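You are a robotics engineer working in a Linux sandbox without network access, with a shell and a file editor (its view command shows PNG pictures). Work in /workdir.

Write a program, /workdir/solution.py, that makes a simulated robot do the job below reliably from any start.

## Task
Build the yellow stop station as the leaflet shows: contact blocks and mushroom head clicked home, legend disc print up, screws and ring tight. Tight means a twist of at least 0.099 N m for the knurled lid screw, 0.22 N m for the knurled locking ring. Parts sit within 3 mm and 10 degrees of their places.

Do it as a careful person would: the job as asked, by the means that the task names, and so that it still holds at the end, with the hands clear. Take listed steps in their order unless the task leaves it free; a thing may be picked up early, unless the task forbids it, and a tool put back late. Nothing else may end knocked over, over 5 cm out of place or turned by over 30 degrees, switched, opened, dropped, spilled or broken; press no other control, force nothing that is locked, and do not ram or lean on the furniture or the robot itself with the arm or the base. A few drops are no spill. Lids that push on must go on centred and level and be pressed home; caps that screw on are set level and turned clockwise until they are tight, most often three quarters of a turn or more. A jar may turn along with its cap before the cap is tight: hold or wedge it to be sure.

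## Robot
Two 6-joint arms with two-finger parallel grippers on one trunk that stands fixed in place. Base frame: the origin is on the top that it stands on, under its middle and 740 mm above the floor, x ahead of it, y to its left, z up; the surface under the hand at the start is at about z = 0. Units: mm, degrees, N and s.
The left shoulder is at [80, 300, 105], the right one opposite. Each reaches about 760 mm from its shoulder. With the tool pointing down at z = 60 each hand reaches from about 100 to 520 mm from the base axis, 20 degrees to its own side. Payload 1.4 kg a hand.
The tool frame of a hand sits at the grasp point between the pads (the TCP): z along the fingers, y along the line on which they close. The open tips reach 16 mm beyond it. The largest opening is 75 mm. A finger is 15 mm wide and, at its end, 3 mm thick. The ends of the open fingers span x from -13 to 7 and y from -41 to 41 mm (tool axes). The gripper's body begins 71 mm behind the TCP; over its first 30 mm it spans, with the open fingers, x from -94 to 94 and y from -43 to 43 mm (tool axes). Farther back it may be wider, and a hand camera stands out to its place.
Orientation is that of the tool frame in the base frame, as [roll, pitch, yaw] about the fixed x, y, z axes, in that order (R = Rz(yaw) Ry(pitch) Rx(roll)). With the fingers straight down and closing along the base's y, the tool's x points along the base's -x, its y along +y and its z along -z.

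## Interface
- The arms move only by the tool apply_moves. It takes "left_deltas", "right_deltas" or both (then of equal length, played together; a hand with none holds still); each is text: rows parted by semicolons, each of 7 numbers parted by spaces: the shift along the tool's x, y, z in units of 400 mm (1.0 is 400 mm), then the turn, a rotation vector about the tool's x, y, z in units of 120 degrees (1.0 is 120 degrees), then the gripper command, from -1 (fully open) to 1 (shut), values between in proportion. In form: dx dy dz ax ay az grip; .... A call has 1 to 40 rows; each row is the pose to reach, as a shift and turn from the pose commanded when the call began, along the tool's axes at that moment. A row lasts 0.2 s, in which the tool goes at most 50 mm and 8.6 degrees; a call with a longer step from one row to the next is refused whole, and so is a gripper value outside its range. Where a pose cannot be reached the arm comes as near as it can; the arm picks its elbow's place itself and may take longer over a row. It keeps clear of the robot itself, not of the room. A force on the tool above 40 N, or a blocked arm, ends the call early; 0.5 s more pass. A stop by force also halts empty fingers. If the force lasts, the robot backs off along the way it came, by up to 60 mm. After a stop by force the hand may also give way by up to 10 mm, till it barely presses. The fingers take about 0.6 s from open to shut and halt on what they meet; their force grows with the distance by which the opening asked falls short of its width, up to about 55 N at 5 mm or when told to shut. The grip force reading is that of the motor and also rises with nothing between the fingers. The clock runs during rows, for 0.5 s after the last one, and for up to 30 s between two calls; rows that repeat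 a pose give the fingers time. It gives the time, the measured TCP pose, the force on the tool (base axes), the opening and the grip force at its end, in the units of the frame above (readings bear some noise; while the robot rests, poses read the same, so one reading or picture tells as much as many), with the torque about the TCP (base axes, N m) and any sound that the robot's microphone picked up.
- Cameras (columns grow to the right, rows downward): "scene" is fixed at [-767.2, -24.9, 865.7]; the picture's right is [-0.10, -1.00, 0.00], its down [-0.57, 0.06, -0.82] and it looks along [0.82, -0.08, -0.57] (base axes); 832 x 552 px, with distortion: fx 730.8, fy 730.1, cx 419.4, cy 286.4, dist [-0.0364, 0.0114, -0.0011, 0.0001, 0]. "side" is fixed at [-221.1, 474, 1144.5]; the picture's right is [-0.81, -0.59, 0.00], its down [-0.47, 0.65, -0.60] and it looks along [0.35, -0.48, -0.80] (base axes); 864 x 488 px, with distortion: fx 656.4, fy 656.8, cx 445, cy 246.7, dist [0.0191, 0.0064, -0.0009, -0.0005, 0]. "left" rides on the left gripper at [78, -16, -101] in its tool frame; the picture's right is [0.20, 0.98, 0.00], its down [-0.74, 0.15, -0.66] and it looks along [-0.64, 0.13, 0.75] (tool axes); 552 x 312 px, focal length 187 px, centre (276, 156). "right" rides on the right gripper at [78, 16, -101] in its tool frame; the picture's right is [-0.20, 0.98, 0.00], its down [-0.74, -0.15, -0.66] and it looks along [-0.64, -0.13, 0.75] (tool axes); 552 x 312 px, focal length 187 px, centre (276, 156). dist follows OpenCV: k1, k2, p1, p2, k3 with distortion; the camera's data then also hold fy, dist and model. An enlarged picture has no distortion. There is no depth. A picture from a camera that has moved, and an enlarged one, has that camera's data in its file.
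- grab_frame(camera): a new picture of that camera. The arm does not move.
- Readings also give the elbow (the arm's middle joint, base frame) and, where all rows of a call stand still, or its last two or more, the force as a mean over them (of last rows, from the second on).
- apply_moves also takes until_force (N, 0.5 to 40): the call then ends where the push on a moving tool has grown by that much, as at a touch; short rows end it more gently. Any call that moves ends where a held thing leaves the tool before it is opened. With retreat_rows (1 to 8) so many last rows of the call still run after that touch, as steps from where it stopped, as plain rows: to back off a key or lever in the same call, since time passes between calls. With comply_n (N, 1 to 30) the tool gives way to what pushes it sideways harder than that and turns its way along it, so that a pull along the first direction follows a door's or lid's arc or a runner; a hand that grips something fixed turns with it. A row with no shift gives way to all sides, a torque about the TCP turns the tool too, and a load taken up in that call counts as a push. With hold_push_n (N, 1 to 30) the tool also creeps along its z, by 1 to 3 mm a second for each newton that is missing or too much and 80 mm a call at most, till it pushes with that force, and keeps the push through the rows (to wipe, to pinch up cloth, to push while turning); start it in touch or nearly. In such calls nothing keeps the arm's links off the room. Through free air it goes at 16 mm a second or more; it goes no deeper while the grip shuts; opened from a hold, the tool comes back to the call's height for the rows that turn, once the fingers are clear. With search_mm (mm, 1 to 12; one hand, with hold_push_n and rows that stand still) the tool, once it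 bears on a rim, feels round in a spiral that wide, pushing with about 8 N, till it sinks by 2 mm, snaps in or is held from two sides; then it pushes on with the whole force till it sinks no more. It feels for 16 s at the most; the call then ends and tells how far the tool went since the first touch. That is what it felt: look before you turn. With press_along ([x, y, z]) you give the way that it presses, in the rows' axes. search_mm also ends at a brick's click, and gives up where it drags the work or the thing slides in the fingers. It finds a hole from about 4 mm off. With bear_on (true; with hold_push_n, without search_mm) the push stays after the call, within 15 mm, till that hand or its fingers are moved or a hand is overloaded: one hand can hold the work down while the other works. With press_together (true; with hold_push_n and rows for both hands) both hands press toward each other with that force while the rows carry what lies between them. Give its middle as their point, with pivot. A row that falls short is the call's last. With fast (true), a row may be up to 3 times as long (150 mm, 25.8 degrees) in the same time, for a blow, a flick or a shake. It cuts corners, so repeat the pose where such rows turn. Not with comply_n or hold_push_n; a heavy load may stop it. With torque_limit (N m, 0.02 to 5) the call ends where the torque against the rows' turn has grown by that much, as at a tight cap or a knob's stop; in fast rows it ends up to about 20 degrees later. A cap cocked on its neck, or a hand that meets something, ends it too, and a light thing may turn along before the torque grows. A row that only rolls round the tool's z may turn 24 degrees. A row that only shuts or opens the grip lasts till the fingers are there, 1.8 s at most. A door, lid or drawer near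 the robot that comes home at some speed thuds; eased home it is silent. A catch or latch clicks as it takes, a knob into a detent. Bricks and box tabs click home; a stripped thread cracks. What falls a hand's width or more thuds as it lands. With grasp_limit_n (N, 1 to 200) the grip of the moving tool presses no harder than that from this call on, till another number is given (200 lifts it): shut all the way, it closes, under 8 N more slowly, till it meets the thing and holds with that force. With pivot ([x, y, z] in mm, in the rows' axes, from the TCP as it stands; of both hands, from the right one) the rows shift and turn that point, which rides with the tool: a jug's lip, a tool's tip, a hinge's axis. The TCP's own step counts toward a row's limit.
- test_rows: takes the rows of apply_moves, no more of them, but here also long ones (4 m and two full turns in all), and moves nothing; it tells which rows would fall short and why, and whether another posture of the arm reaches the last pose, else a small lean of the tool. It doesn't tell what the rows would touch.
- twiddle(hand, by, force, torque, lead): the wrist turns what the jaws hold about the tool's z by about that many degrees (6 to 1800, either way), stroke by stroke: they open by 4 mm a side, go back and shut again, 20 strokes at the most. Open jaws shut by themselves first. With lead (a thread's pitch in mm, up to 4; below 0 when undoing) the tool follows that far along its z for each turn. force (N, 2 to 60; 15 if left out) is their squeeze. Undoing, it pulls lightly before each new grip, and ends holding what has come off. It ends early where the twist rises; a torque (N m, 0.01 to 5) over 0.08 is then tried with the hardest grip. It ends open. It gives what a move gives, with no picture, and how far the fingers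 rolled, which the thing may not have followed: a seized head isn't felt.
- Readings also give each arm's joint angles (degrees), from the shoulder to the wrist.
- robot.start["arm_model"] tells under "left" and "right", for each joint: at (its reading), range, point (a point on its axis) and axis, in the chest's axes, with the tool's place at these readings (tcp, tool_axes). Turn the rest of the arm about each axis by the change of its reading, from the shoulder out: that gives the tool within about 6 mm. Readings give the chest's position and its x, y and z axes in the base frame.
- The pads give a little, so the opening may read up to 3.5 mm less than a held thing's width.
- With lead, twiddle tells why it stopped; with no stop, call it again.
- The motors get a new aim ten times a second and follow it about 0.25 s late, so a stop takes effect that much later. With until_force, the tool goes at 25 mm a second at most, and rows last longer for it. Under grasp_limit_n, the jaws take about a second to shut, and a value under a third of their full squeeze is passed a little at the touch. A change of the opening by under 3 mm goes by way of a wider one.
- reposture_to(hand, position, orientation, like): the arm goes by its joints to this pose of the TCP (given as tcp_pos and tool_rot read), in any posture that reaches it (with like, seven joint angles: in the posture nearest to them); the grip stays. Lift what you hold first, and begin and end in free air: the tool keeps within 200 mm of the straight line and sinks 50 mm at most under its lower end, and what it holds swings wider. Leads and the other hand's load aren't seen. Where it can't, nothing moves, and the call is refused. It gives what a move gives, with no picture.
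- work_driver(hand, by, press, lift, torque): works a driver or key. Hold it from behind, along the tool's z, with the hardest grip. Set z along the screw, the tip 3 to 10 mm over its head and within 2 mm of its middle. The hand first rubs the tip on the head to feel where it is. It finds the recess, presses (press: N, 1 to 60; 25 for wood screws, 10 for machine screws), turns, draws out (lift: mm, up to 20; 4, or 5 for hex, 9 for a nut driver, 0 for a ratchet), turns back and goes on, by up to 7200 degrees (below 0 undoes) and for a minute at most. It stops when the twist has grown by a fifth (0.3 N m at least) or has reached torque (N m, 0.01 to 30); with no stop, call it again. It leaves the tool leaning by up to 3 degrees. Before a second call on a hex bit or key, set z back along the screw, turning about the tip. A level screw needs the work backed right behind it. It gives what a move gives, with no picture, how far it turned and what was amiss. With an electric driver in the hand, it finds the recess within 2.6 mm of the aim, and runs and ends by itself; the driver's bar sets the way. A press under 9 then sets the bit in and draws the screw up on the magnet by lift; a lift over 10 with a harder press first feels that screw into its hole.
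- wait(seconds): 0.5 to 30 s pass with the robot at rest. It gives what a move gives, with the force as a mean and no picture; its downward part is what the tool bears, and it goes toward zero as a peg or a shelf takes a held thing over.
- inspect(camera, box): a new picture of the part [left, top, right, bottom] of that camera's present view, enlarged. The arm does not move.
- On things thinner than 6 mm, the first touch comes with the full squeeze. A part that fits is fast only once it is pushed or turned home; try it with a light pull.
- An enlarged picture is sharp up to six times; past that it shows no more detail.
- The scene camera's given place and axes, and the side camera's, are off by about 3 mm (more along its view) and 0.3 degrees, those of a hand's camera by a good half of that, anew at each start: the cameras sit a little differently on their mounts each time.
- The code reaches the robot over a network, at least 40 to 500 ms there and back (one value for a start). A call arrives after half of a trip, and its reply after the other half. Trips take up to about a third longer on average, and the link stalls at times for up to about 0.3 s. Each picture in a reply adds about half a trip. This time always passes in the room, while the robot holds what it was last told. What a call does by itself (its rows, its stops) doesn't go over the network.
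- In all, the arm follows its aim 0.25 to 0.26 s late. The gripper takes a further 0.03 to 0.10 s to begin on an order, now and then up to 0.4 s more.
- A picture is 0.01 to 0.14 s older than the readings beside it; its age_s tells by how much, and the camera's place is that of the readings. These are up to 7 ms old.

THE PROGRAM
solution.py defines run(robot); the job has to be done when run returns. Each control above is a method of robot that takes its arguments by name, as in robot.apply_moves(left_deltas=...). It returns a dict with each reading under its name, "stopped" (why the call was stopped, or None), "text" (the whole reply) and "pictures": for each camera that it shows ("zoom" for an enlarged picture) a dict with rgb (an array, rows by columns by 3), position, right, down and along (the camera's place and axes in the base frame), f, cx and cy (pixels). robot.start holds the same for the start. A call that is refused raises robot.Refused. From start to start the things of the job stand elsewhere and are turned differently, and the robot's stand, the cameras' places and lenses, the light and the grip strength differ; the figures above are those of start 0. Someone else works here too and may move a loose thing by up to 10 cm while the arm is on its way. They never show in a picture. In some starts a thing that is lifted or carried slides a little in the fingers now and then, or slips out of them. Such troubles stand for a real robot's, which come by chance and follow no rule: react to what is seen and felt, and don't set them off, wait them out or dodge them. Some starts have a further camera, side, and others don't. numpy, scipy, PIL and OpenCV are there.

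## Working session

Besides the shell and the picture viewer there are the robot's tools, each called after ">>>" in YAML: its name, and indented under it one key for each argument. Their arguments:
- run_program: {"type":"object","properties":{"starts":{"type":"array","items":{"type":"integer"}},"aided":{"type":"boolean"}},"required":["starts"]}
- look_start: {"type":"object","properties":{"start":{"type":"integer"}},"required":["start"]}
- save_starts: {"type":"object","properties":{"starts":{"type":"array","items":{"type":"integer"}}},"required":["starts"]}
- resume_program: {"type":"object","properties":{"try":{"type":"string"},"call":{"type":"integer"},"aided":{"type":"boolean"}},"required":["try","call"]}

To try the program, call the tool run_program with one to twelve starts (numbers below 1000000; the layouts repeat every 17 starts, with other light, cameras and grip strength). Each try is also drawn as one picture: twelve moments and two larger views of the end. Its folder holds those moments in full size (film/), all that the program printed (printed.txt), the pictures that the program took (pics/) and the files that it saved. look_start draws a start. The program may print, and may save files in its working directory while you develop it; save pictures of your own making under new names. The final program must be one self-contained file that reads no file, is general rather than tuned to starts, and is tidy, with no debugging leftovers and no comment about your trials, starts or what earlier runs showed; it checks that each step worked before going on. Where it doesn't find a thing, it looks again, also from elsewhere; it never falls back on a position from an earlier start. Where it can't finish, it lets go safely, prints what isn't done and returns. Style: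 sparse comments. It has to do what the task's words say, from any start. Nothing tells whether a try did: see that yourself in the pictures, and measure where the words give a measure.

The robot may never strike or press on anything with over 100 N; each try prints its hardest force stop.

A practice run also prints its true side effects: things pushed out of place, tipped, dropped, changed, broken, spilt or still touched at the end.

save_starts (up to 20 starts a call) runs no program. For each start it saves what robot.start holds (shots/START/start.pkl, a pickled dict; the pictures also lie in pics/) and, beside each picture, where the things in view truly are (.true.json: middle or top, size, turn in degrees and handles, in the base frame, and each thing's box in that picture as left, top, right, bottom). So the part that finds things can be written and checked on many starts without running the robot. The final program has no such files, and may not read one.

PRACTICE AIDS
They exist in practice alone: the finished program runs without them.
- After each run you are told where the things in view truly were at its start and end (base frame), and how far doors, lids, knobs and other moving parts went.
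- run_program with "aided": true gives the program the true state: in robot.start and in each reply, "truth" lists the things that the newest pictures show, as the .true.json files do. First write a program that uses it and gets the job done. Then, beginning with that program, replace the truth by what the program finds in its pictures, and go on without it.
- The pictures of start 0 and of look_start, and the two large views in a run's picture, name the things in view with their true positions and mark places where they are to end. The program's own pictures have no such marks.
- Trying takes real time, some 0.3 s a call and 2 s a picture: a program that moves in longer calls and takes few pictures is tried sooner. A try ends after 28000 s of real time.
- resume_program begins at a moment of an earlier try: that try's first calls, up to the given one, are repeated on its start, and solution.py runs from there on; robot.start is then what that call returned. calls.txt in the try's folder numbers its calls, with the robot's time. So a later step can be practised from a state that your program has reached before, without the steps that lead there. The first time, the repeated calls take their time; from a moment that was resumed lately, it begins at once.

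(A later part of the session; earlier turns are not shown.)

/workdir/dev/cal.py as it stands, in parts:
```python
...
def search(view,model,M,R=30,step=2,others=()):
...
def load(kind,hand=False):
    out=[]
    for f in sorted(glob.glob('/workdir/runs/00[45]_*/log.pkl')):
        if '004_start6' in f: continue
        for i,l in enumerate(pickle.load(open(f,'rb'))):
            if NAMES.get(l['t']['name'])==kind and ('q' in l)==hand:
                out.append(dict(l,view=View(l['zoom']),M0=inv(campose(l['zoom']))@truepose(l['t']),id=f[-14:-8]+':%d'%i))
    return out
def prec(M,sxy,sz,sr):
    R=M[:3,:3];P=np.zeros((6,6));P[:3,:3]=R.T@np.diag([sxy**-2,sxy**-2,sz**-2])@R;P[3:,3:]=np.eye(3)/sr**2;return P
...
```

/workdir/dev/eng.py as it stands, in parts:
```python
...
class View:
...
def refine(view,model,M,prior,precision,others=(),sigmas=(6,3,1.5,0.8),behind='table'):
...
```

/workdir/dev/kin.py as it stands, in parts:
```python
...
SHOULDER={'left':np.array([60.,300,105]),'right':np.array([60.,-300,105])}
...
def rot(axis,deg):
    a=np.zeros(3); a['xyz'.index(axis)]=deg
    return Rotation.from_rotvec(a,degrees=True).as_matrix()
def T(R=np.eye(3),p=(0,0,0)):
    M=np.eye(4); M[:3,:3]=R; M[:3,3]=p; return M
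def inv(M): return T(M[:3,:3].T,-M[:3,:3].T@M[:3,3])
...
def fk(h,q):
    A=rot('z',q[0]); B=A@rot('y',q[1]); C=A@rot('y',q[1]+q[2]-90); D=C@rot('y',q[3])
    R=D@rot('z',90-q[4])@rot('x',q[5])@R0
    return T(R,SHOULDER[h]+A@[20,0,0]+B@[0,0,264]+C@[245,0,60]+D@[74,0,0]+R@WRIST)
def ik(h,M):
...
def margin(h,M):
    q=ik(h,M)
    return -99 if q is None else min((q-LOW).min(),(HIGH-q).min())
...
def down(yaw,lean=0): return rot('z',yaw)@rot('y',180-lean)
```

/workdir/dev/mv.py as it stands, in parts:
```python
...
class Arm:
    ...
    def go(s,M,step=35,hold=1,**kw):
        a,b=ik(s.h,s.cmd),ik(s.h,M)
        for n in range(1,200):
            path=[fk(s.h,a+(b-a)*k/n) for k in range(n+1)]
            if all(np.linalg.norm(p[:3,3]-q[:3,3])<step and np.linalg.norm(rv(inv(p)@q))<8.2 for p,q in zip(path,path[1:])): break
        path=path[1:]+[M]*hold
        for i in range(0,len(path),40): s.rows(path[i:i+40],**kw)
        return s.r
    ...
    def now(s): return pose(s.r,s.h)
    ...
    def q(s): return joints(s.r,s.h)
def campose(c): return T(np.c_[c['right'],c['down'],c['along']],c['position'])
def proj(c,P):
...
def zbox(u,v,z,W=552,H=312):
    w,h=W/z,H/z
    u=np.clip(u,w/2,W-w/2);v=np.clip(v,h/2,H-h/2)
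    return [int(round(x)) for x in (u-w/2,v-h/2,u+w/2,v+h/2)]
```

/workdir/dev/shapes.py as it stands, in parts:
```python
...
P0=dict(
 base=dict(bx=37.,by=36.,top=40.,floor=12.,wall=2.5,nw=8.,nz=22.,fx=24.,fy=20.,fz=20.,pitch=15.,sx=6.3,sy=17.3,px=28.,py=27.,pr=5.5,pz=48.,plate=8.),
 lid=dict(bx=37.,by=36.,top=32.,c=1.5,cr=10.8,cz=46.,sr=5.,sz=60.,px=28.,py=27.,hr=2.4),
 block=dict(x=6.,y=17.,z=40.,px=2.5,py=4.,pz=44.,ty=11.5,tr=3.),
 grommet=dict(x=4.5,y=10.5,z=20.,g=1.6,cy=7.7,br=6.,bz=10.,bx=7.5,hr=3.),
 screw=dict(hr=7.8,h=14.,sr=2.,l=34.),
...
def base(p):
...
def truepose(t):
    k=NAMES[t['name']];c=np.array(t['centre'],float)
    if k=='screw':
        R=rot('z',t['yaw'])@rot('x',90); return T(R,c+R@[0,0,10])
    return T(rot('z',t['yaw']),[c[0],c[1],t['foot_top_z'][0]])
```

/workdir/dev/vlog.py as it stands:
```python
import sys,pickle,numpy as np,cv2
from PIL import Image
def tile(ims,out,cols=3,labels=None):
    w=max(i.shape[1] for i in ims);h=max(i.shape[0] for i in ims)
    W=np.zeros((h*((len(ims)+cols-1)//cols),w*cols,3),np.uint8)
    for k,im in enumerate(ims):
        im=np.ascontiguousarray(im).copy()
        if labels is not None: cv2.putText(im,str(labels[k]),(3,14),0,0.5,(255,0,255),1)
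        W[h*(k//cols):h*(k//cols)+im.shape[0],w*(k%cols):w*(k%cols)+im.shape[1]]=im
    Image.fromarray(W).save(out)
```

View /tmp/a.png

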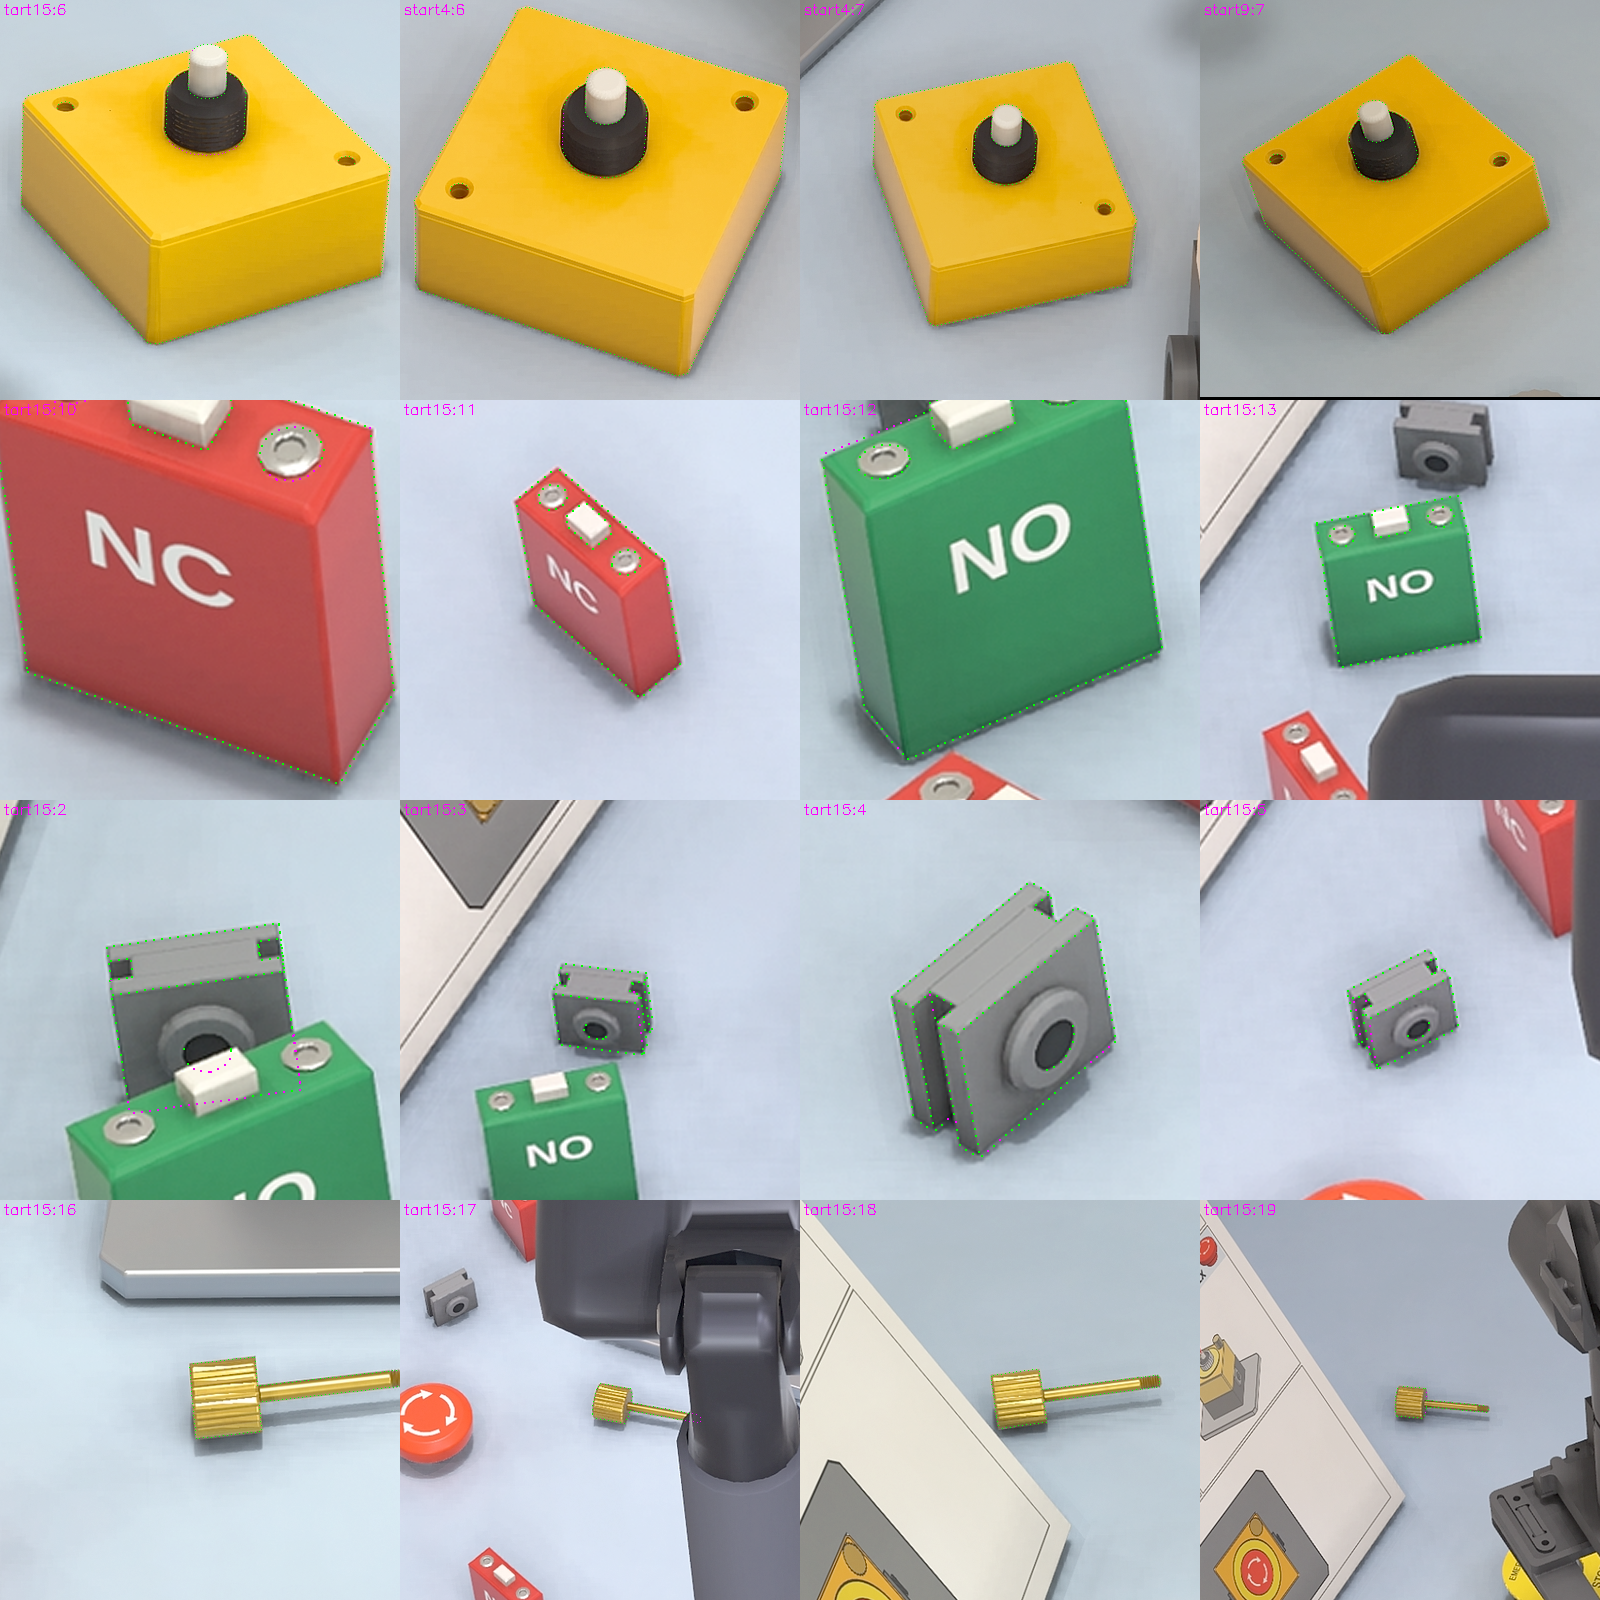

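View /tmp/b.png

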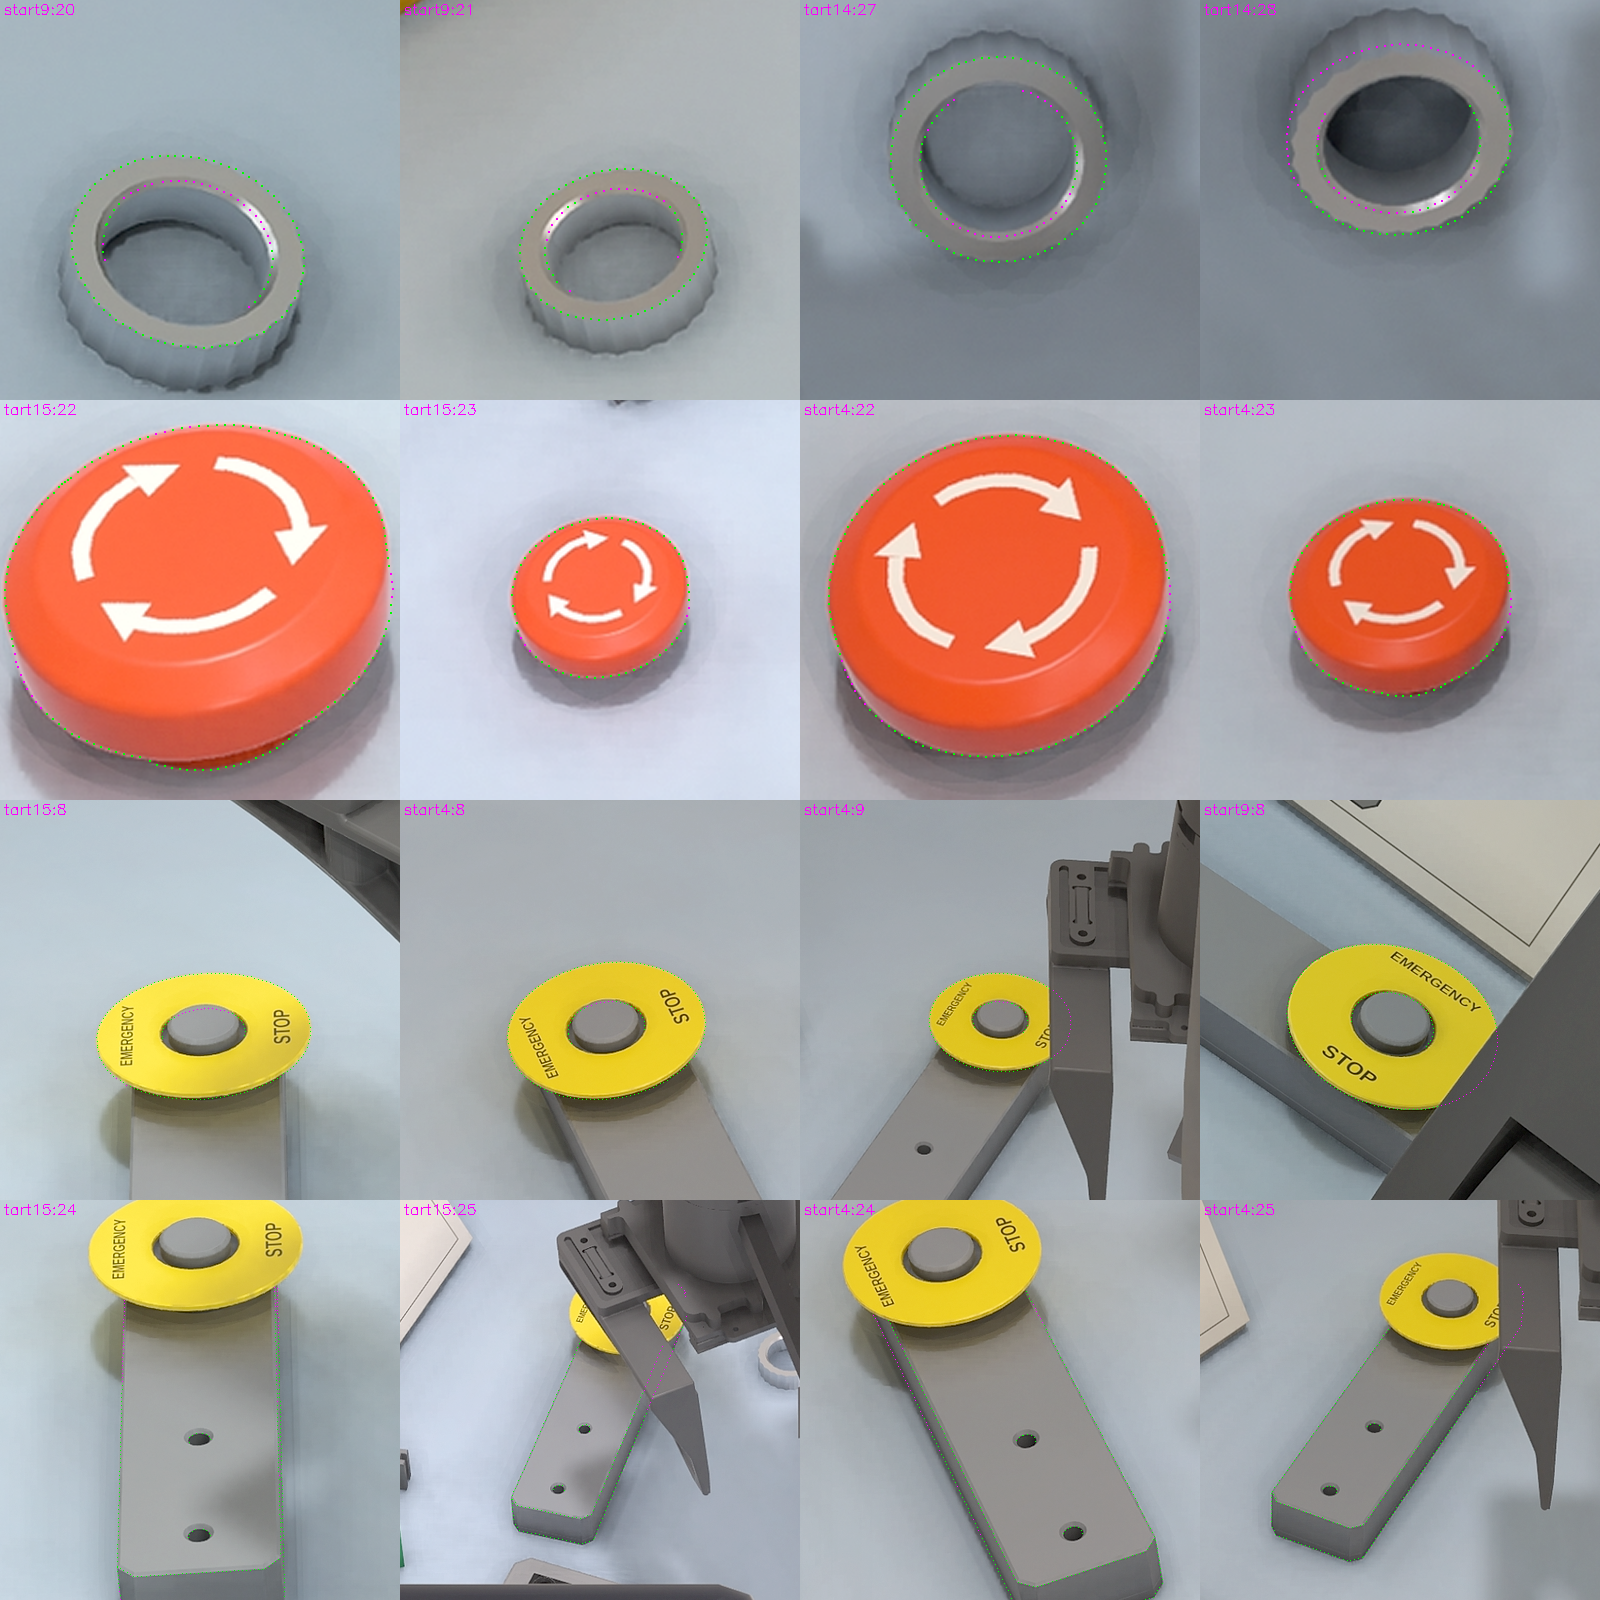

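```bash
cd /workdir; cat > solution.py <<'EOF'
import sys;sys.path.insert(0,'/workdir/dev')
from mv import *
def run(robot):
    t=[t for t in robot.start['truth'] if 'base' in t['name']][0]
    h='left' if t['centre'][1]>0 else 'right'
    a=Arm(robot,h);log=[]
    c=np.array(t['centre'],float);d=c-SHOULDER[h];az=np.degrees(np.arctan2(d[1],d[0]))
    def shot(tag):
        cam=a.now@a.mount;X=(inv(cam)@np.r_[c,1])[:3];u,v=X[:2]/X[2]*187.3+[276,156]
        z=robot.inspect(camera=h,box=zbox(u,v,np.clip(X[2]/100,1.5,3)))['pictures']['zoom']
        log.append(dict(t=t,h=h,q=a.q,M=a.now,cmd=a.cmd,zoom=z,tag=tag,F=a.r.get(h+'_mean force'),tq=a.r[h+'_ft_torque']))
    a.go(T(a.cmd[:3,:3]@rot('y',-15),a.cmd[:3,3]+[0,0,20]))
    R=rot('z',az)@down(0,5);M0=T(R,c+[0,0,72]-rot('z',az)@[15,0,0]);q0=ik(h,M0);print(q0)
    a.go(M0,hold=2);shot('start')
    if h=='right':
      for j in range(6):
        st=[.35,.35,.45,.8,.8,.8][j]
        for k in [1,2,3,4,5,4,3,2,1,0,-1,-2,-3,-4,-5,-4,-3,-2,-1,0]:
            q=q0.copy();q[j]+=st*k;a.go(fk(h,q),hold=2);shot(('j',j,k))
    rng=np.random.default_rng(1);n=0
    while n<45:
        R=rot('z',az)@rot('y',-rng.uniform(-10,45))@rot('x',rng.uniform(-25,25))@down(rng.uniform(-100,100))
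        p=c+[0,0,16]-R@[rng.uniform(-90,30),rng.uniform(-70,70),rng.uniform(60,170)]
        M=T(R,p);rel=rot('z',45 if h=='right' else 90)@(p-c)
        if margin(h,M)<4 or p[2]<105 or rel[0]>50 and h=='right' and rel[1]>50 or p[0]+p[1]>330 and h=='right' or h=='left' and p[0]>380 or np.hypot(*p[:2])<250: continue
        a.go(M,hold=2);shot('r');n+=1
        if a.r['stopped'] or 'reach' in a.r['text']: break
    pickle.dump(log,open('log.pkl','wb'))
EOF
```

```text
(no output)
```

>>> run_program:
  starts: [3,9,12]
  aided: true

```text
start 3: the program ran to its end; ended at 185 s after 249 calls; force stops 0; side effects: none; picture: runs/006_start3/film.png
truly, at the start (base frame, mm): stop station base middle [380.0, -214.0, 24.0], turned 47.0 degrees; cable grommet middle [440.0, -133.0, 10.0], turned -3.0 degrees; cable grommet middle [239.0, -36.0, 10.0], turned 127.0 degrees; stop station lid middle [459.0, -444.0, 30.0], turned 30.0 degrees; legend disc middle [576.0, -224.0, 31.0], turned -57.0 degrees; contact block middle [323.0, 17.0, 22.0], turned -90.0 degrees; contact block middle [230.0, -163.0, 22.0], turned 19.0 degrees; contact block middle [291.0, -38.0, 22.0], turned 157.0 degrees; knurled lid screw middle [443.0, -54.0, 8.0], turned 10.0 degrees; knurled lid screw middle [303.0, -128.0, 8.0], turned -99.0 degrees; knurled locking ring middle [608.0, -407.0, 5.0], turned 108.0 degrees; mushroom head middle [70.0, -77.0, 11.0], turned -7.0 degrees; screw holder middle [551.0, -186.0, 18.0], turned -57.0 degrees; stop station leaflet middle [563.0, 18.0, 133.0], turned -46.0 degrees
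truly, at the end (base frame, mm): stop station base middle [380.0, -214.0, 24.0], turned 47.0 degrees; cable grommet middle [440.0, -133.0, 10.0], turned -3.0 degrees; cable grommet middle [239.0, -36.0, 10.0], turned 127.0 degrees; stop station lid middle [459.0, -444.0, 30.0], turned 30.0 degrees; legend disc middle [576.0, -224.0, 31.0], turned -57.0 degrees; contact block middle [323.0, 17.0, 22.0], turned -90.0 degrees; contact block middle [230.0, -163.0, 22.0], turned 19.0 degrees; contact block middle [291.0, -38.0, 22.0], turned 157.0 degrees; knurled lid screw middle [443.0, -54.0, 8.0], turned 10.0 degrees; knurled lid screw middle [303.0, -128.0, 8.0], turned -99.0 degrees; knurled locking ring middle [608.0, -407.0, 5.0], turned 108.0 degrees; mushroom head middle [70.0, -77.0, 11.0], turned -7.0 degrees; stop station leaflet middle [563.0, 18.0, 133.0], turned -46.0 degrees; screw holder middle [551.0, -186.0, 18.0], turned -57.0 degrees
[15.04 14.9  93.64 66.46 90.    0.  ]
!! None ["right hand out of reach, approached as far as the arm can: row 9 (row 9: the arm would meet the robot's body; short by 19.0 mm and 8.0 degrees)"]

start 9: the program ran to its end; ended at 12 s after 9 calls; force stops 0; side effects: none; picture: runs/006_start9/film.png
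truly, at the start (base frame, mm): stop station base middle [305.0, 83.0, 24.0], turned 73.0 degrees; cable grommet middle [451.0, 148.0, 10.0], turned 71.0 degrees; cable grommet middle [204.0, 317.0, 10.0], turned -145.0 degrees; stop station lid middle [321.0, -208.0, 30.0], turned -87.0 degrees; legend disc middle [453.0, -119.0, 31.0], turned -85.0 degrees; contact block middle [204.0, 253.0, 22.0], turned 163.0 degrees; contact block middle [288.0, 380.0, 22.0], turned 149.0 degrees; contact block middle [186.0, -1.0, 22.0], turned -28.0 degrees; knurled lid screw middle [440.0, 106.0, 8.0], turned -76.0 degrees; knurled lid screw middle [155.0, -189.0, 8.0], turned -28.0 degrees; knurled locking ring middle [343.0, -96.0, 5.0], turned 64.0 degrees; mushroom head middle [176.0, 378.0, 11.0], turned 47.0 degrees; screw holder middle [448.0, -74.0, 18.0], turned -85.0 degrees; stop station leaflet middle [610.0, 84.0, 133.0], turned -89.0 degrees
truly, at the end (base frame, mm): stop station base middle [305.0, 83.0, 24.0], turned 73.0 degrees; cable grommet middle [451.0, 148.0, 10.0], turned 71.0 degrees; cable grommet middle [204.0, 317.0, 10.0], turned -145.0 degrees; stop station lid middle [321.0, -208.0, 30.0], turned -87.0 degrees; legend disc middle [453.0, -119.0, 31.0], turned -85.0 degrees; contact block middle [204.0, 253.0, 22.0], turned 163.0 degrees; contact block middle [288.0, 380.0, 22.0], turned 149.0 degrees; contact block middle [186.0, -1.0, 22.0], turned -28.0 degrees; knurled lid screw middle [440.0, 106.0, 8.0], turned -76.0 degrees; knurled lid screw middle [155.0, -189.0, 8.0], turned -28.0 degrees; knurled locking ring middle [343.0, -96.0, 5.0], turned 64.0 degrees; mushroom head middle [176.0, 378.0, 11.0], turned 47.0 degrees; screw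 holder middle [448.0, -74.0, 18.0], turned -85.0 degrees; stop station leaflet middle [610.0, 84.0, 133.0], turned -89.0 degrees
[-41.53  14.01  94.76  66.23  90.     0.  ]
!! None ["left hand out of reach, approached as far as the arm can: row 9 (row 9: the arm would meet the robot's body; short by 8.0 mm and 4.0 degrees)"]

start 12: the program ran to its end; ended at 196 s after 257 calls; force stops 0; side effects: none; picture: runs/006_start12/film.png
truly, at the start (base frame, mm): stop station base middle [288.0, -193.0, 24.0], turned -47.0 degrees; cable grommet middle [217.0, -44.0, 10.0], turned -117.0 degrees; cable grommet middle [115.0, 60.0, 10.0], turned -80.0 degrees; stop station lid middle [279.0, -409.0, 30.0], turned 149.0 degrees; legend disc middle [507.0, -387.0, 31.0], turned -70.0 degrees; contact block middle [290.0, -45.0, 22.0], turned 75.0 degrees; contact block middle [303.0, -3.0, 22.0], turned 27.0 degrees; contact block middle [89.0, -73.0, 22.0], turned -69.0 degrees; knurled lid screw middle [204.0, -295.0, 8.0], turned 125.0 degrees; knurled lid screw middle [339.0, -539.0, 8.0], turned 152.0 degrees; knurled locking ring middle [401.0, -126.0, 5.0], turned 128.0 degrees; mushroom head middle [175.0, -73.0, 11.0], turned 60.0 degrees; screw holder middle [492.0, -345.0, 18.0], turned -70.0 degrees; stop station leaflet middle [490.0, 0.0, 133.0], turned -45.0 degrees
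truly, at the end (base frame, mm): stop station base middle [288.0, -193.0, 24.0], turned -47.0 degrees; cable grommet middle [217.0, -44.0, 10.0], turned -117.0 degrees; cable grommet middle [115.0, 60.0, 10.0], turned -80.0 degrees; stop station lid middle [279.0, -409.0, 30.0], turned 149.0 degrees; legend disc middle [507.0, -387.0, 31.0], turned -70.0 degrees; contact block middle [290.0, -45.0, 22.0], turned 75.0 degrees; contact block middle [303.0, -3.0, 22.0], turned 27.0 degrees; contact block middle [89.0, -73.0, 22.0], turned -69.0 degrees; knurled lid screw middle [204.0, -295.0, 8.0], turned 125.0 degrees; knurled lid screw middle [339.0, -539.0, 8.0], turned 152.0 degrees; knurled locking ring middle [401.0, -126.0, 5.0], turned 128.0 degrees; mushroom head middle [175.0, -73.0, 11.0], turned 60.0 degrees; stop station leaflet middle [490.0, 0.0, 133.0], turned -45.0 degrees; screw holder middle [492.0, -345.0, 18.0], turned -70.0 degrees
[ 25.14  -2.33 112.84  64.49  90.     0.  ]
!! None ["right hand out of reach, approached as far as the arm can: row 8 (row 8: the arm would meet the robot's body; short by 4.0 mm and 2.0 degrees)"]
```

```bash
cd /workdir; cat > dev/env.sh <<'EOF'
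export OMP_NUM_THREADS=1 OPENBLAS_NUM_THREADS=1 MALLOC_MMAP_THRESHOLD_=400000000 MALLOC_TRIM_THRESHOLD_=800000000 PYTHONPATH=/workdir/dev:/workdir
EOF
. dev/env.sh; cat > dev/an1.py <<'EOF'
from cal import *
PB=dict(P0['base'],bx=37,by=36,top=40.1,floor=11,nw=8.05,nz=22.2,fx=27.36,fy=21.12,fz=17.24,pitch=17,sx=6.43,sy=17.31,pr=5.3,pz=45.8)
m=base(PB)
def process(run):
    L=pickle.load(open(f'/workdir/runs/{run}/log.pkl','rb'));h=L[0]['h']
    mount=np.mean([inv(l['M'])@campose(l['zoom']) for l in L],0);U,_,V=np.linalg.svd(mount[:3,:3]);mount[:3,:3]=U@V
    B=truepose(L[0]['t']);corr=np.eye(4)
    for l in L:
        v=View(l['zoom']);M0=inv(campose(l['zoom']))@B
        M,s,H,out=refine(v,m,search(v,m,corr@M0,40 if l['tag'][0]!='j' else 6),M0,prec(M0,20,20,5),sigmas=(6,4,2.5,1.5,0.8,0.8))
        corr=M@inv(M0)
        l['true']=B@inv(M)@inv(mount);l['s']=s;l['Mc']=M;l['H']=H;l['mount']=mount;del l['zoom']['rgb']
    pickle.dump(L,open(f'/workdir/runs/{run}/fit.pkl','wb'))
if __name__=='__main__':
    for r in sys.argv[1:]: process(r)
EOF
time python3 dev/an1.py 006_start3 006_start12; python3 - <<'EOF'
from mv import *
for run in ('006_start3','006_start12'):
  L=pickle.load(open(f'/workdir/runs/{run}/fit.pkl','rb'));h='right'
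  print(run)
  for j in range(6):
    S=[l for l in L if l['tag'][:2]==('j',j)]
    c=np.array([ik(h,l['cmd'])[j] for l in S]);q=np.array([(l['q'][j]+ik(h,l['M'])[j])/2 for l in S]);t=np.array([ik(h,l['true'])[j] for l in S])
    np.set_printoptions(linewidth=250,formatter={'float':lambda x:'%5.2f'%x})
    if run=='006_start3':print(j,'cmd ',c-c[-1])
    print(j,'q   ',q-c[-1]);print(j,'true',t-c[-1])
  for l in L:
    if l['tag'] in('r','start'): print(l['q'],ik(h,l['true'])-l['q'],'%.2f'%l['s'])
EOF
```

```text
Traceback (most recent call last):
  File "/workdir/dev/an1.py", line 1, in <module>
    from cal import *
  File "/workdir/dev/cal.py", line 2, in <module>
    from shapes import *
  File "/workdir/dev/shapes.py", line 1, in <module>
    from eng import *
  File "/workdir/dev/eng.py", line 1, in <module>
    import cv2, numpy as np
ModuleNotFoundError: No module named 'cv2'

real	0m0.097s
user	0m0.077s
sys	0m0.012s
Traceback (most recent call last):
  File "<stdin>", line 3, in <module>
FileNotFoundError: [Errno 2] No such file or directory: '/workdir/runs/006_start3/fit.pkl'
```

```bash
cd /workdir; echo $PYTHONPATH; sed -i 's#PYTHONPATH=/workdir/dev:/workdir#PYTHONPATH=$PYTHONPATH:/workdir/dev:/workdir#' dev/env.sh; . dev/env.sh; time python3 dev/an1.py 006_start3 006_start12; cat > dev/an2.py <<'EOF'
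from mv import *
for run in ('006_start3','006_start12'):
  L=pickle.load(open(f'/workdir/runs/{run}/fit.pkl','rb'));h='right'
  print(run)
  for j in range(6):
    S=[l for l in L if l['tag'][:2]==('j',j)]
    c=np.array([ik(h,l['cmd'])[j] for l in S]);q=np.array([(l['q'][j]+ik(h,l['M'])[j])/2 for l in S]);t=np.array([ik(h,l['true'])[j] for l in S])
    np.set_printoptions(linewidth=250,formatter={'float':lambda x:'%5.2f'%x})
    if run=='006_start3':print(j,'cmd ',c-c[-1])
    print(j,'q   ',q-c[-1]);print(j,'true',t-c[-1])
  for l in L:
    if l['tag'] in('r','start'): print(l['q'],ik(h,l['true'])-l['q'],'%.2f'%l['s'])
EOF
python3 dev/an2.py
```

```text
006_start3
0 cmd  [ 0.35  0.70  1.05  1.40  1.75  1.40  1.05  0.70  0.35  0.00 -0.35 -0.70 -1.05 -1.40 -1.75 -1.40 -1.05 -0.70 -0.35  0.00]
0 q    [-0.15  0.65  0.78  1.14  1.25  1.12  0.96  0.86  0.60  0.34 -0.07 -0.37 -0.65 -0.87 -1.33 -1.34 -1.05 -1.04 -0.76 -0.25]
0 true [ 0.71  1.65  1.82  2.18  2.38  2.26  2.23  2.30  1.98  1.75  1.20  0.70  0.57  0.27 -0.30 -0.27 -0.30 -0.33  0.03  0.59]
1 cmd  [ 0.35  0.70  1.05  1.40  1.75  1.40  1.05  0.70  0.35  0.00 -0.35 -0.70 -1.05 -1.40 -1.75 -1.40 -1.05 -0.70 -0.35  0.00]
1 q    [ 0.12  0.30  0.51  1.25  1.22  1.27  1.24  1.24  1.15  0.81  0.60  0.01 -0.21 -0.22 -0.72 -0.83 -0.77 -0.80 -0.72 -0.72]
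1 true [-1.07 -1.14 -0.74  0.08  0.09  0.09  0.23  0.22  0.10 -0.37 -0.60 -1.26 -1.43 -1.45 -1.72 -1.97 -1.96 -1.80 -1.95 -1.93]
2 cmd  [ 0.45  0.90  1.35  1.80  2.25  1.80  1.35  0.90  0.45  0.00 -0.45 -0.90 -1.35 -1.80 -2.25 -1.80 -1.35 -0.90 -0.45  0.00]
2 q    [ 0.16  0.30  0.44  1.48  1.78  1.75  1.28  1.30  0.75  0.44  0.20 -0.34 -0.93 -1.39 -1.75 -1.74 -1.63 -1.43 -0.93 -0.31]
2 true [ 1.34  1.14  1.69  2.33  2.75  2.62  2.34  2.26  1.78  1.82  1.15  0.67  0.17 -0.12 -0.54 -0.59 -0.65 -0.27  0.09  0.61]
3 cmd  [ 0.80  1.60  2.40  3.20  4.00  3.20  2.40  1.60  0.80  0.00 -0.80 -1.60 -2.40 -3.20 -4.00 -3.20 -2.40 -1.60 -0.80  0.00]
3 q    [ 0.23  1.24  2.04  2.41  3.18  3.13  2.95  2.12  1.02 -0.03 -0.18 -1.22 -2.53 -2.65 -3.80 -3.47 -2.47 -2.19 -1.27 -0.57]
3 true [-0.50  0.33  1.09  1.52  2.46  2.28  2.34  0.81 -0.41 -0.70 -1.04 -2.04 -3.42 -3.51 -4.92 -4.53 -3.32 -3.01 -2.02 -1.20]
4 cmd  [ 0.80  1.60  2.40  3.20  4.00  3.20  2.40  1.60  0.80  0.00 -0.80 -1.60 -2.40 -3.20 -4.00 -3.20 -2.40 -1.60 -0.80  0.00]
4 q    [ 0.59  1.09  2.10  2.54  3.50  3.40  2.80  2.10  1.30  0.40 -0.40 -1.10 -1.70 -2.70 -3.50 -3.25 -2.70 -2.20 -1.35 -0.70]
4 true [ 2.43  2.90  3.54  4.22  4.93  5.10  4.50  4.05  3.12  2.22  1.54  0.93  0.40 -0.48 -1.43 -1.19 -0.61 -0.11  0.63  1.22]
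5 cmd  [ 0.80  1.60  2.40  3.20  4.00  3.20  2.40  1.60  0.80  0.00 -0.80 -1.60 -2.40 -3.20 -4.00 -3.20 -2.40 -1.60 -0.80  0.00]
5 q    [ 0.42  1.01  1.98  3.00  3.51  3.44  2.50  2.01  1.01  0.33 -0.20 -1.08 -1.57 -2.88 -3.52 -3.36 -2.92 -2.35 -1.21 -0.70]
5 true [ 0.34  1.02  1.94  2.82  3.37  3.31  2.58  1.95  1.15  0.52 -0.20 -1.12 -1.83 -3.24 -3.88 -3.90 -3.42 -2.95 -1.44 -0.84]
[14.60 14.10 93.40 66.70 89.50  0.00] [ 0.82 -1.03  0.87 -0.71  1.67 -0.25] 0.92
[-11.80 14.70 93.20 67.20 62.30 41.40] [ 1.26  0.10 -1.13  0.92  2.58 -0.03] 0.91
[ 8.90 12.30 87.40 74.40 74.30 33.60] [ 0.70 -0.50 -0.19  0.14  1.73 -0.24] 0.93
[ 4.30 -46.90 134.90 55.70 71.90 -10.80] [ 0.42 -2.24 -0.06  1.51  1.53 -0.57] 0.94
006_start12
0 q    [-0.24  0.09  0.58  0.96  1.55  1.38  1.15  1.08  0.67  0.35  0.08 -0.39 -0.73 -1.12 -1.49 -1.32 -1.16 -0.86 -0.55 -0.09]
0 true [-2.64 -2.36 -1.83 -1.49 -0.90 -0.90 -0.97 -1.01 -1.44 -1.73 -1.98 -2.40 -2.71 -2.97 -3.40 -3.42 -3.08 -2.80 -2.50 -2.14]
1 q    [ 0.32  0.37  0.58  0.73  1.42  1.43  1.34  1.35  0.89  0.83  0.37 -0.27 -0.28 -0.87 -0.87 -0.87 -0.85 -0.87 -0.54 -0.40]
1 true [ 4.09  4.11  4.30  4.44  5.02  5.07  5.09  5.02  4.68  4.61  4.14  3.58  3.52  2.97  3.05  3.02  2.88  2.89  3.12  3.39]
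2 q    [ 0.33  0.88  1.25  1.84  2.08  2.07  2.07  1.59  1.20  0.49  0.07 -0.42 -0.72 -1.40 -1.78 -1.77 -1.74 -1.20 -0.87 -0.41]
2 true [-1.26 -0.93 -0.07  0.51  0.80  0.80  0.82  0.39 -0.13 -1.12 -1.45 -1.95 -2.28 -2.89 -3.37 -3.16 -3.25 -2.73 -2.41 -1.98]
3 q    [ 0.22  1.10  1.80  2.45  3.24  3.14  2.51  2.13  1.19  0.39 -0.42 -1.40 -1.88 -2.84 -3.80 -3.71 -3.29 -2.18 -1.34 -0.68]
3 true [ 1.19  2.05  2.79  3.36  3.84  3.81  3.21  2.81  2.32  1.52  0.68 -0.31 -0.75 -1.71 -2.69 -2.57 -2.27 -1.13 -0.32  0.23]
4 q    [ 0.60  1.20  1.80  3.00  3.60  3.40  2.70  2.10  1.50  0.50 -0.40 -1.30 -1.80 -2.70 -3.70 -3.50 -2.70 -2.00 -1.20 -0.51]
4 true [-1.09 -0.48  0.14  1.26  1.77  1.72  1.12  0.52 -0.09 -1.06 -1.97 -2.81 -3.30 -4.26 -5.26 -5.12 -4.38 -3.59 -2.97 -2.24]
5 q    [ 0.25  1.20  1.40  2.42  3.52  3.47  2.60  2.30  1.22  0.43 -0.53 -1.07 -2.08 -2.67 -3.69 -3.51 -2.88 -2.13 -1.20 -0.59]
5 true [-6.04 -5.13 -4.87 -3.90 -2.83 -2.75 -3.63 -3.96 -4.94 -5.70 -6.64 -7.17 -8.18 -8.81 -9.74 -9.69 -9.17 -8.28 -7.43 -6.89]
[24.60 -1.10 112.10 64.90 89.80  0.50] [-2.42  1.48  0.59 -0.81 -2.13 -6.68] 0.92
[-9.10  0.10 108.70 70.00 62.10 32.60] [ 0.27  2.59 -1.07  0.56 -1.24 -3.94] 0.88
[17.20 -4.60 105.20 74.10 74.10 32.10] [-1.59  2.32 -0.18  0.66 -1.43 -5.75] 0.80
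[54.10 -8.70 101.10 81.80 115.30  6.80] [-3.24  2.38  0.21  0.05 -1.49 -7.54] 0.88
[53.50 -27.20 119.10 73.90 111.70 -39.70] [-2.96 -0.19  3.07 -2.24 -2.14 -7.87] 0.94
[42.30  7.00 98.50 76.90 114.60 -11.00] [-2.78  3.21 -1.80  0.79 -2.17 -7.58] 0.86
[37.60 -7.10 103.50 79.80 84.10 -48.30] [-1.18  2.98 -0.67  0.70 -1.62 -5.58] 0.90
[-8.20 -68.60 139.10 74.80 72.70 -46.60] [ 7.44  0.86  2.42 -3.29  2.78  2.61] 0.35
real	0m22.969s
user	0m22.477s
sys	0m0.378s
```

```bash
cd /workdir; . dev/env.sh; python3 - <<'EOF'
from mv import *
from vlog import *
ims=[]
for s,cam in ((0,'scene'),(0,'side'),(8,'scene'),(3,'side')):
    d=pickle.load(open(f'shots/{s}/start.pkl','rb'));c=d['pictures'][cam];im=c['rgb'].copy()
    R=Rotation.identity()
    def pr(P):
        Rm=np.c_[c['right'],c['down'],c['along']].T
        return cv2.projectPoints(np.array(P,float),cv2.Rodrigues(Rm)[0],-Rm@c['position'],np.array([[c['f'],0,c['cx']],[0,c['fy'],c['cy']],[0,0,1]]),c['dist'])[0][:,0]
    for x in (-200,-100,0,100):
      for z in range(0,900,100):
        u,v=pr([[x,0,z]])[0].astype(int);cv2.circle(im,(u,v),2,(255,0,0) if x else (0,255,0),-1)
        if x==0: cv2.putText(im,str(z),(u+3,v),0,0.35,(0,255,0))
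    ims.append(im)
tile(ims,'/tmp/a.png',2)
EOF
```

```text
(no output)
```

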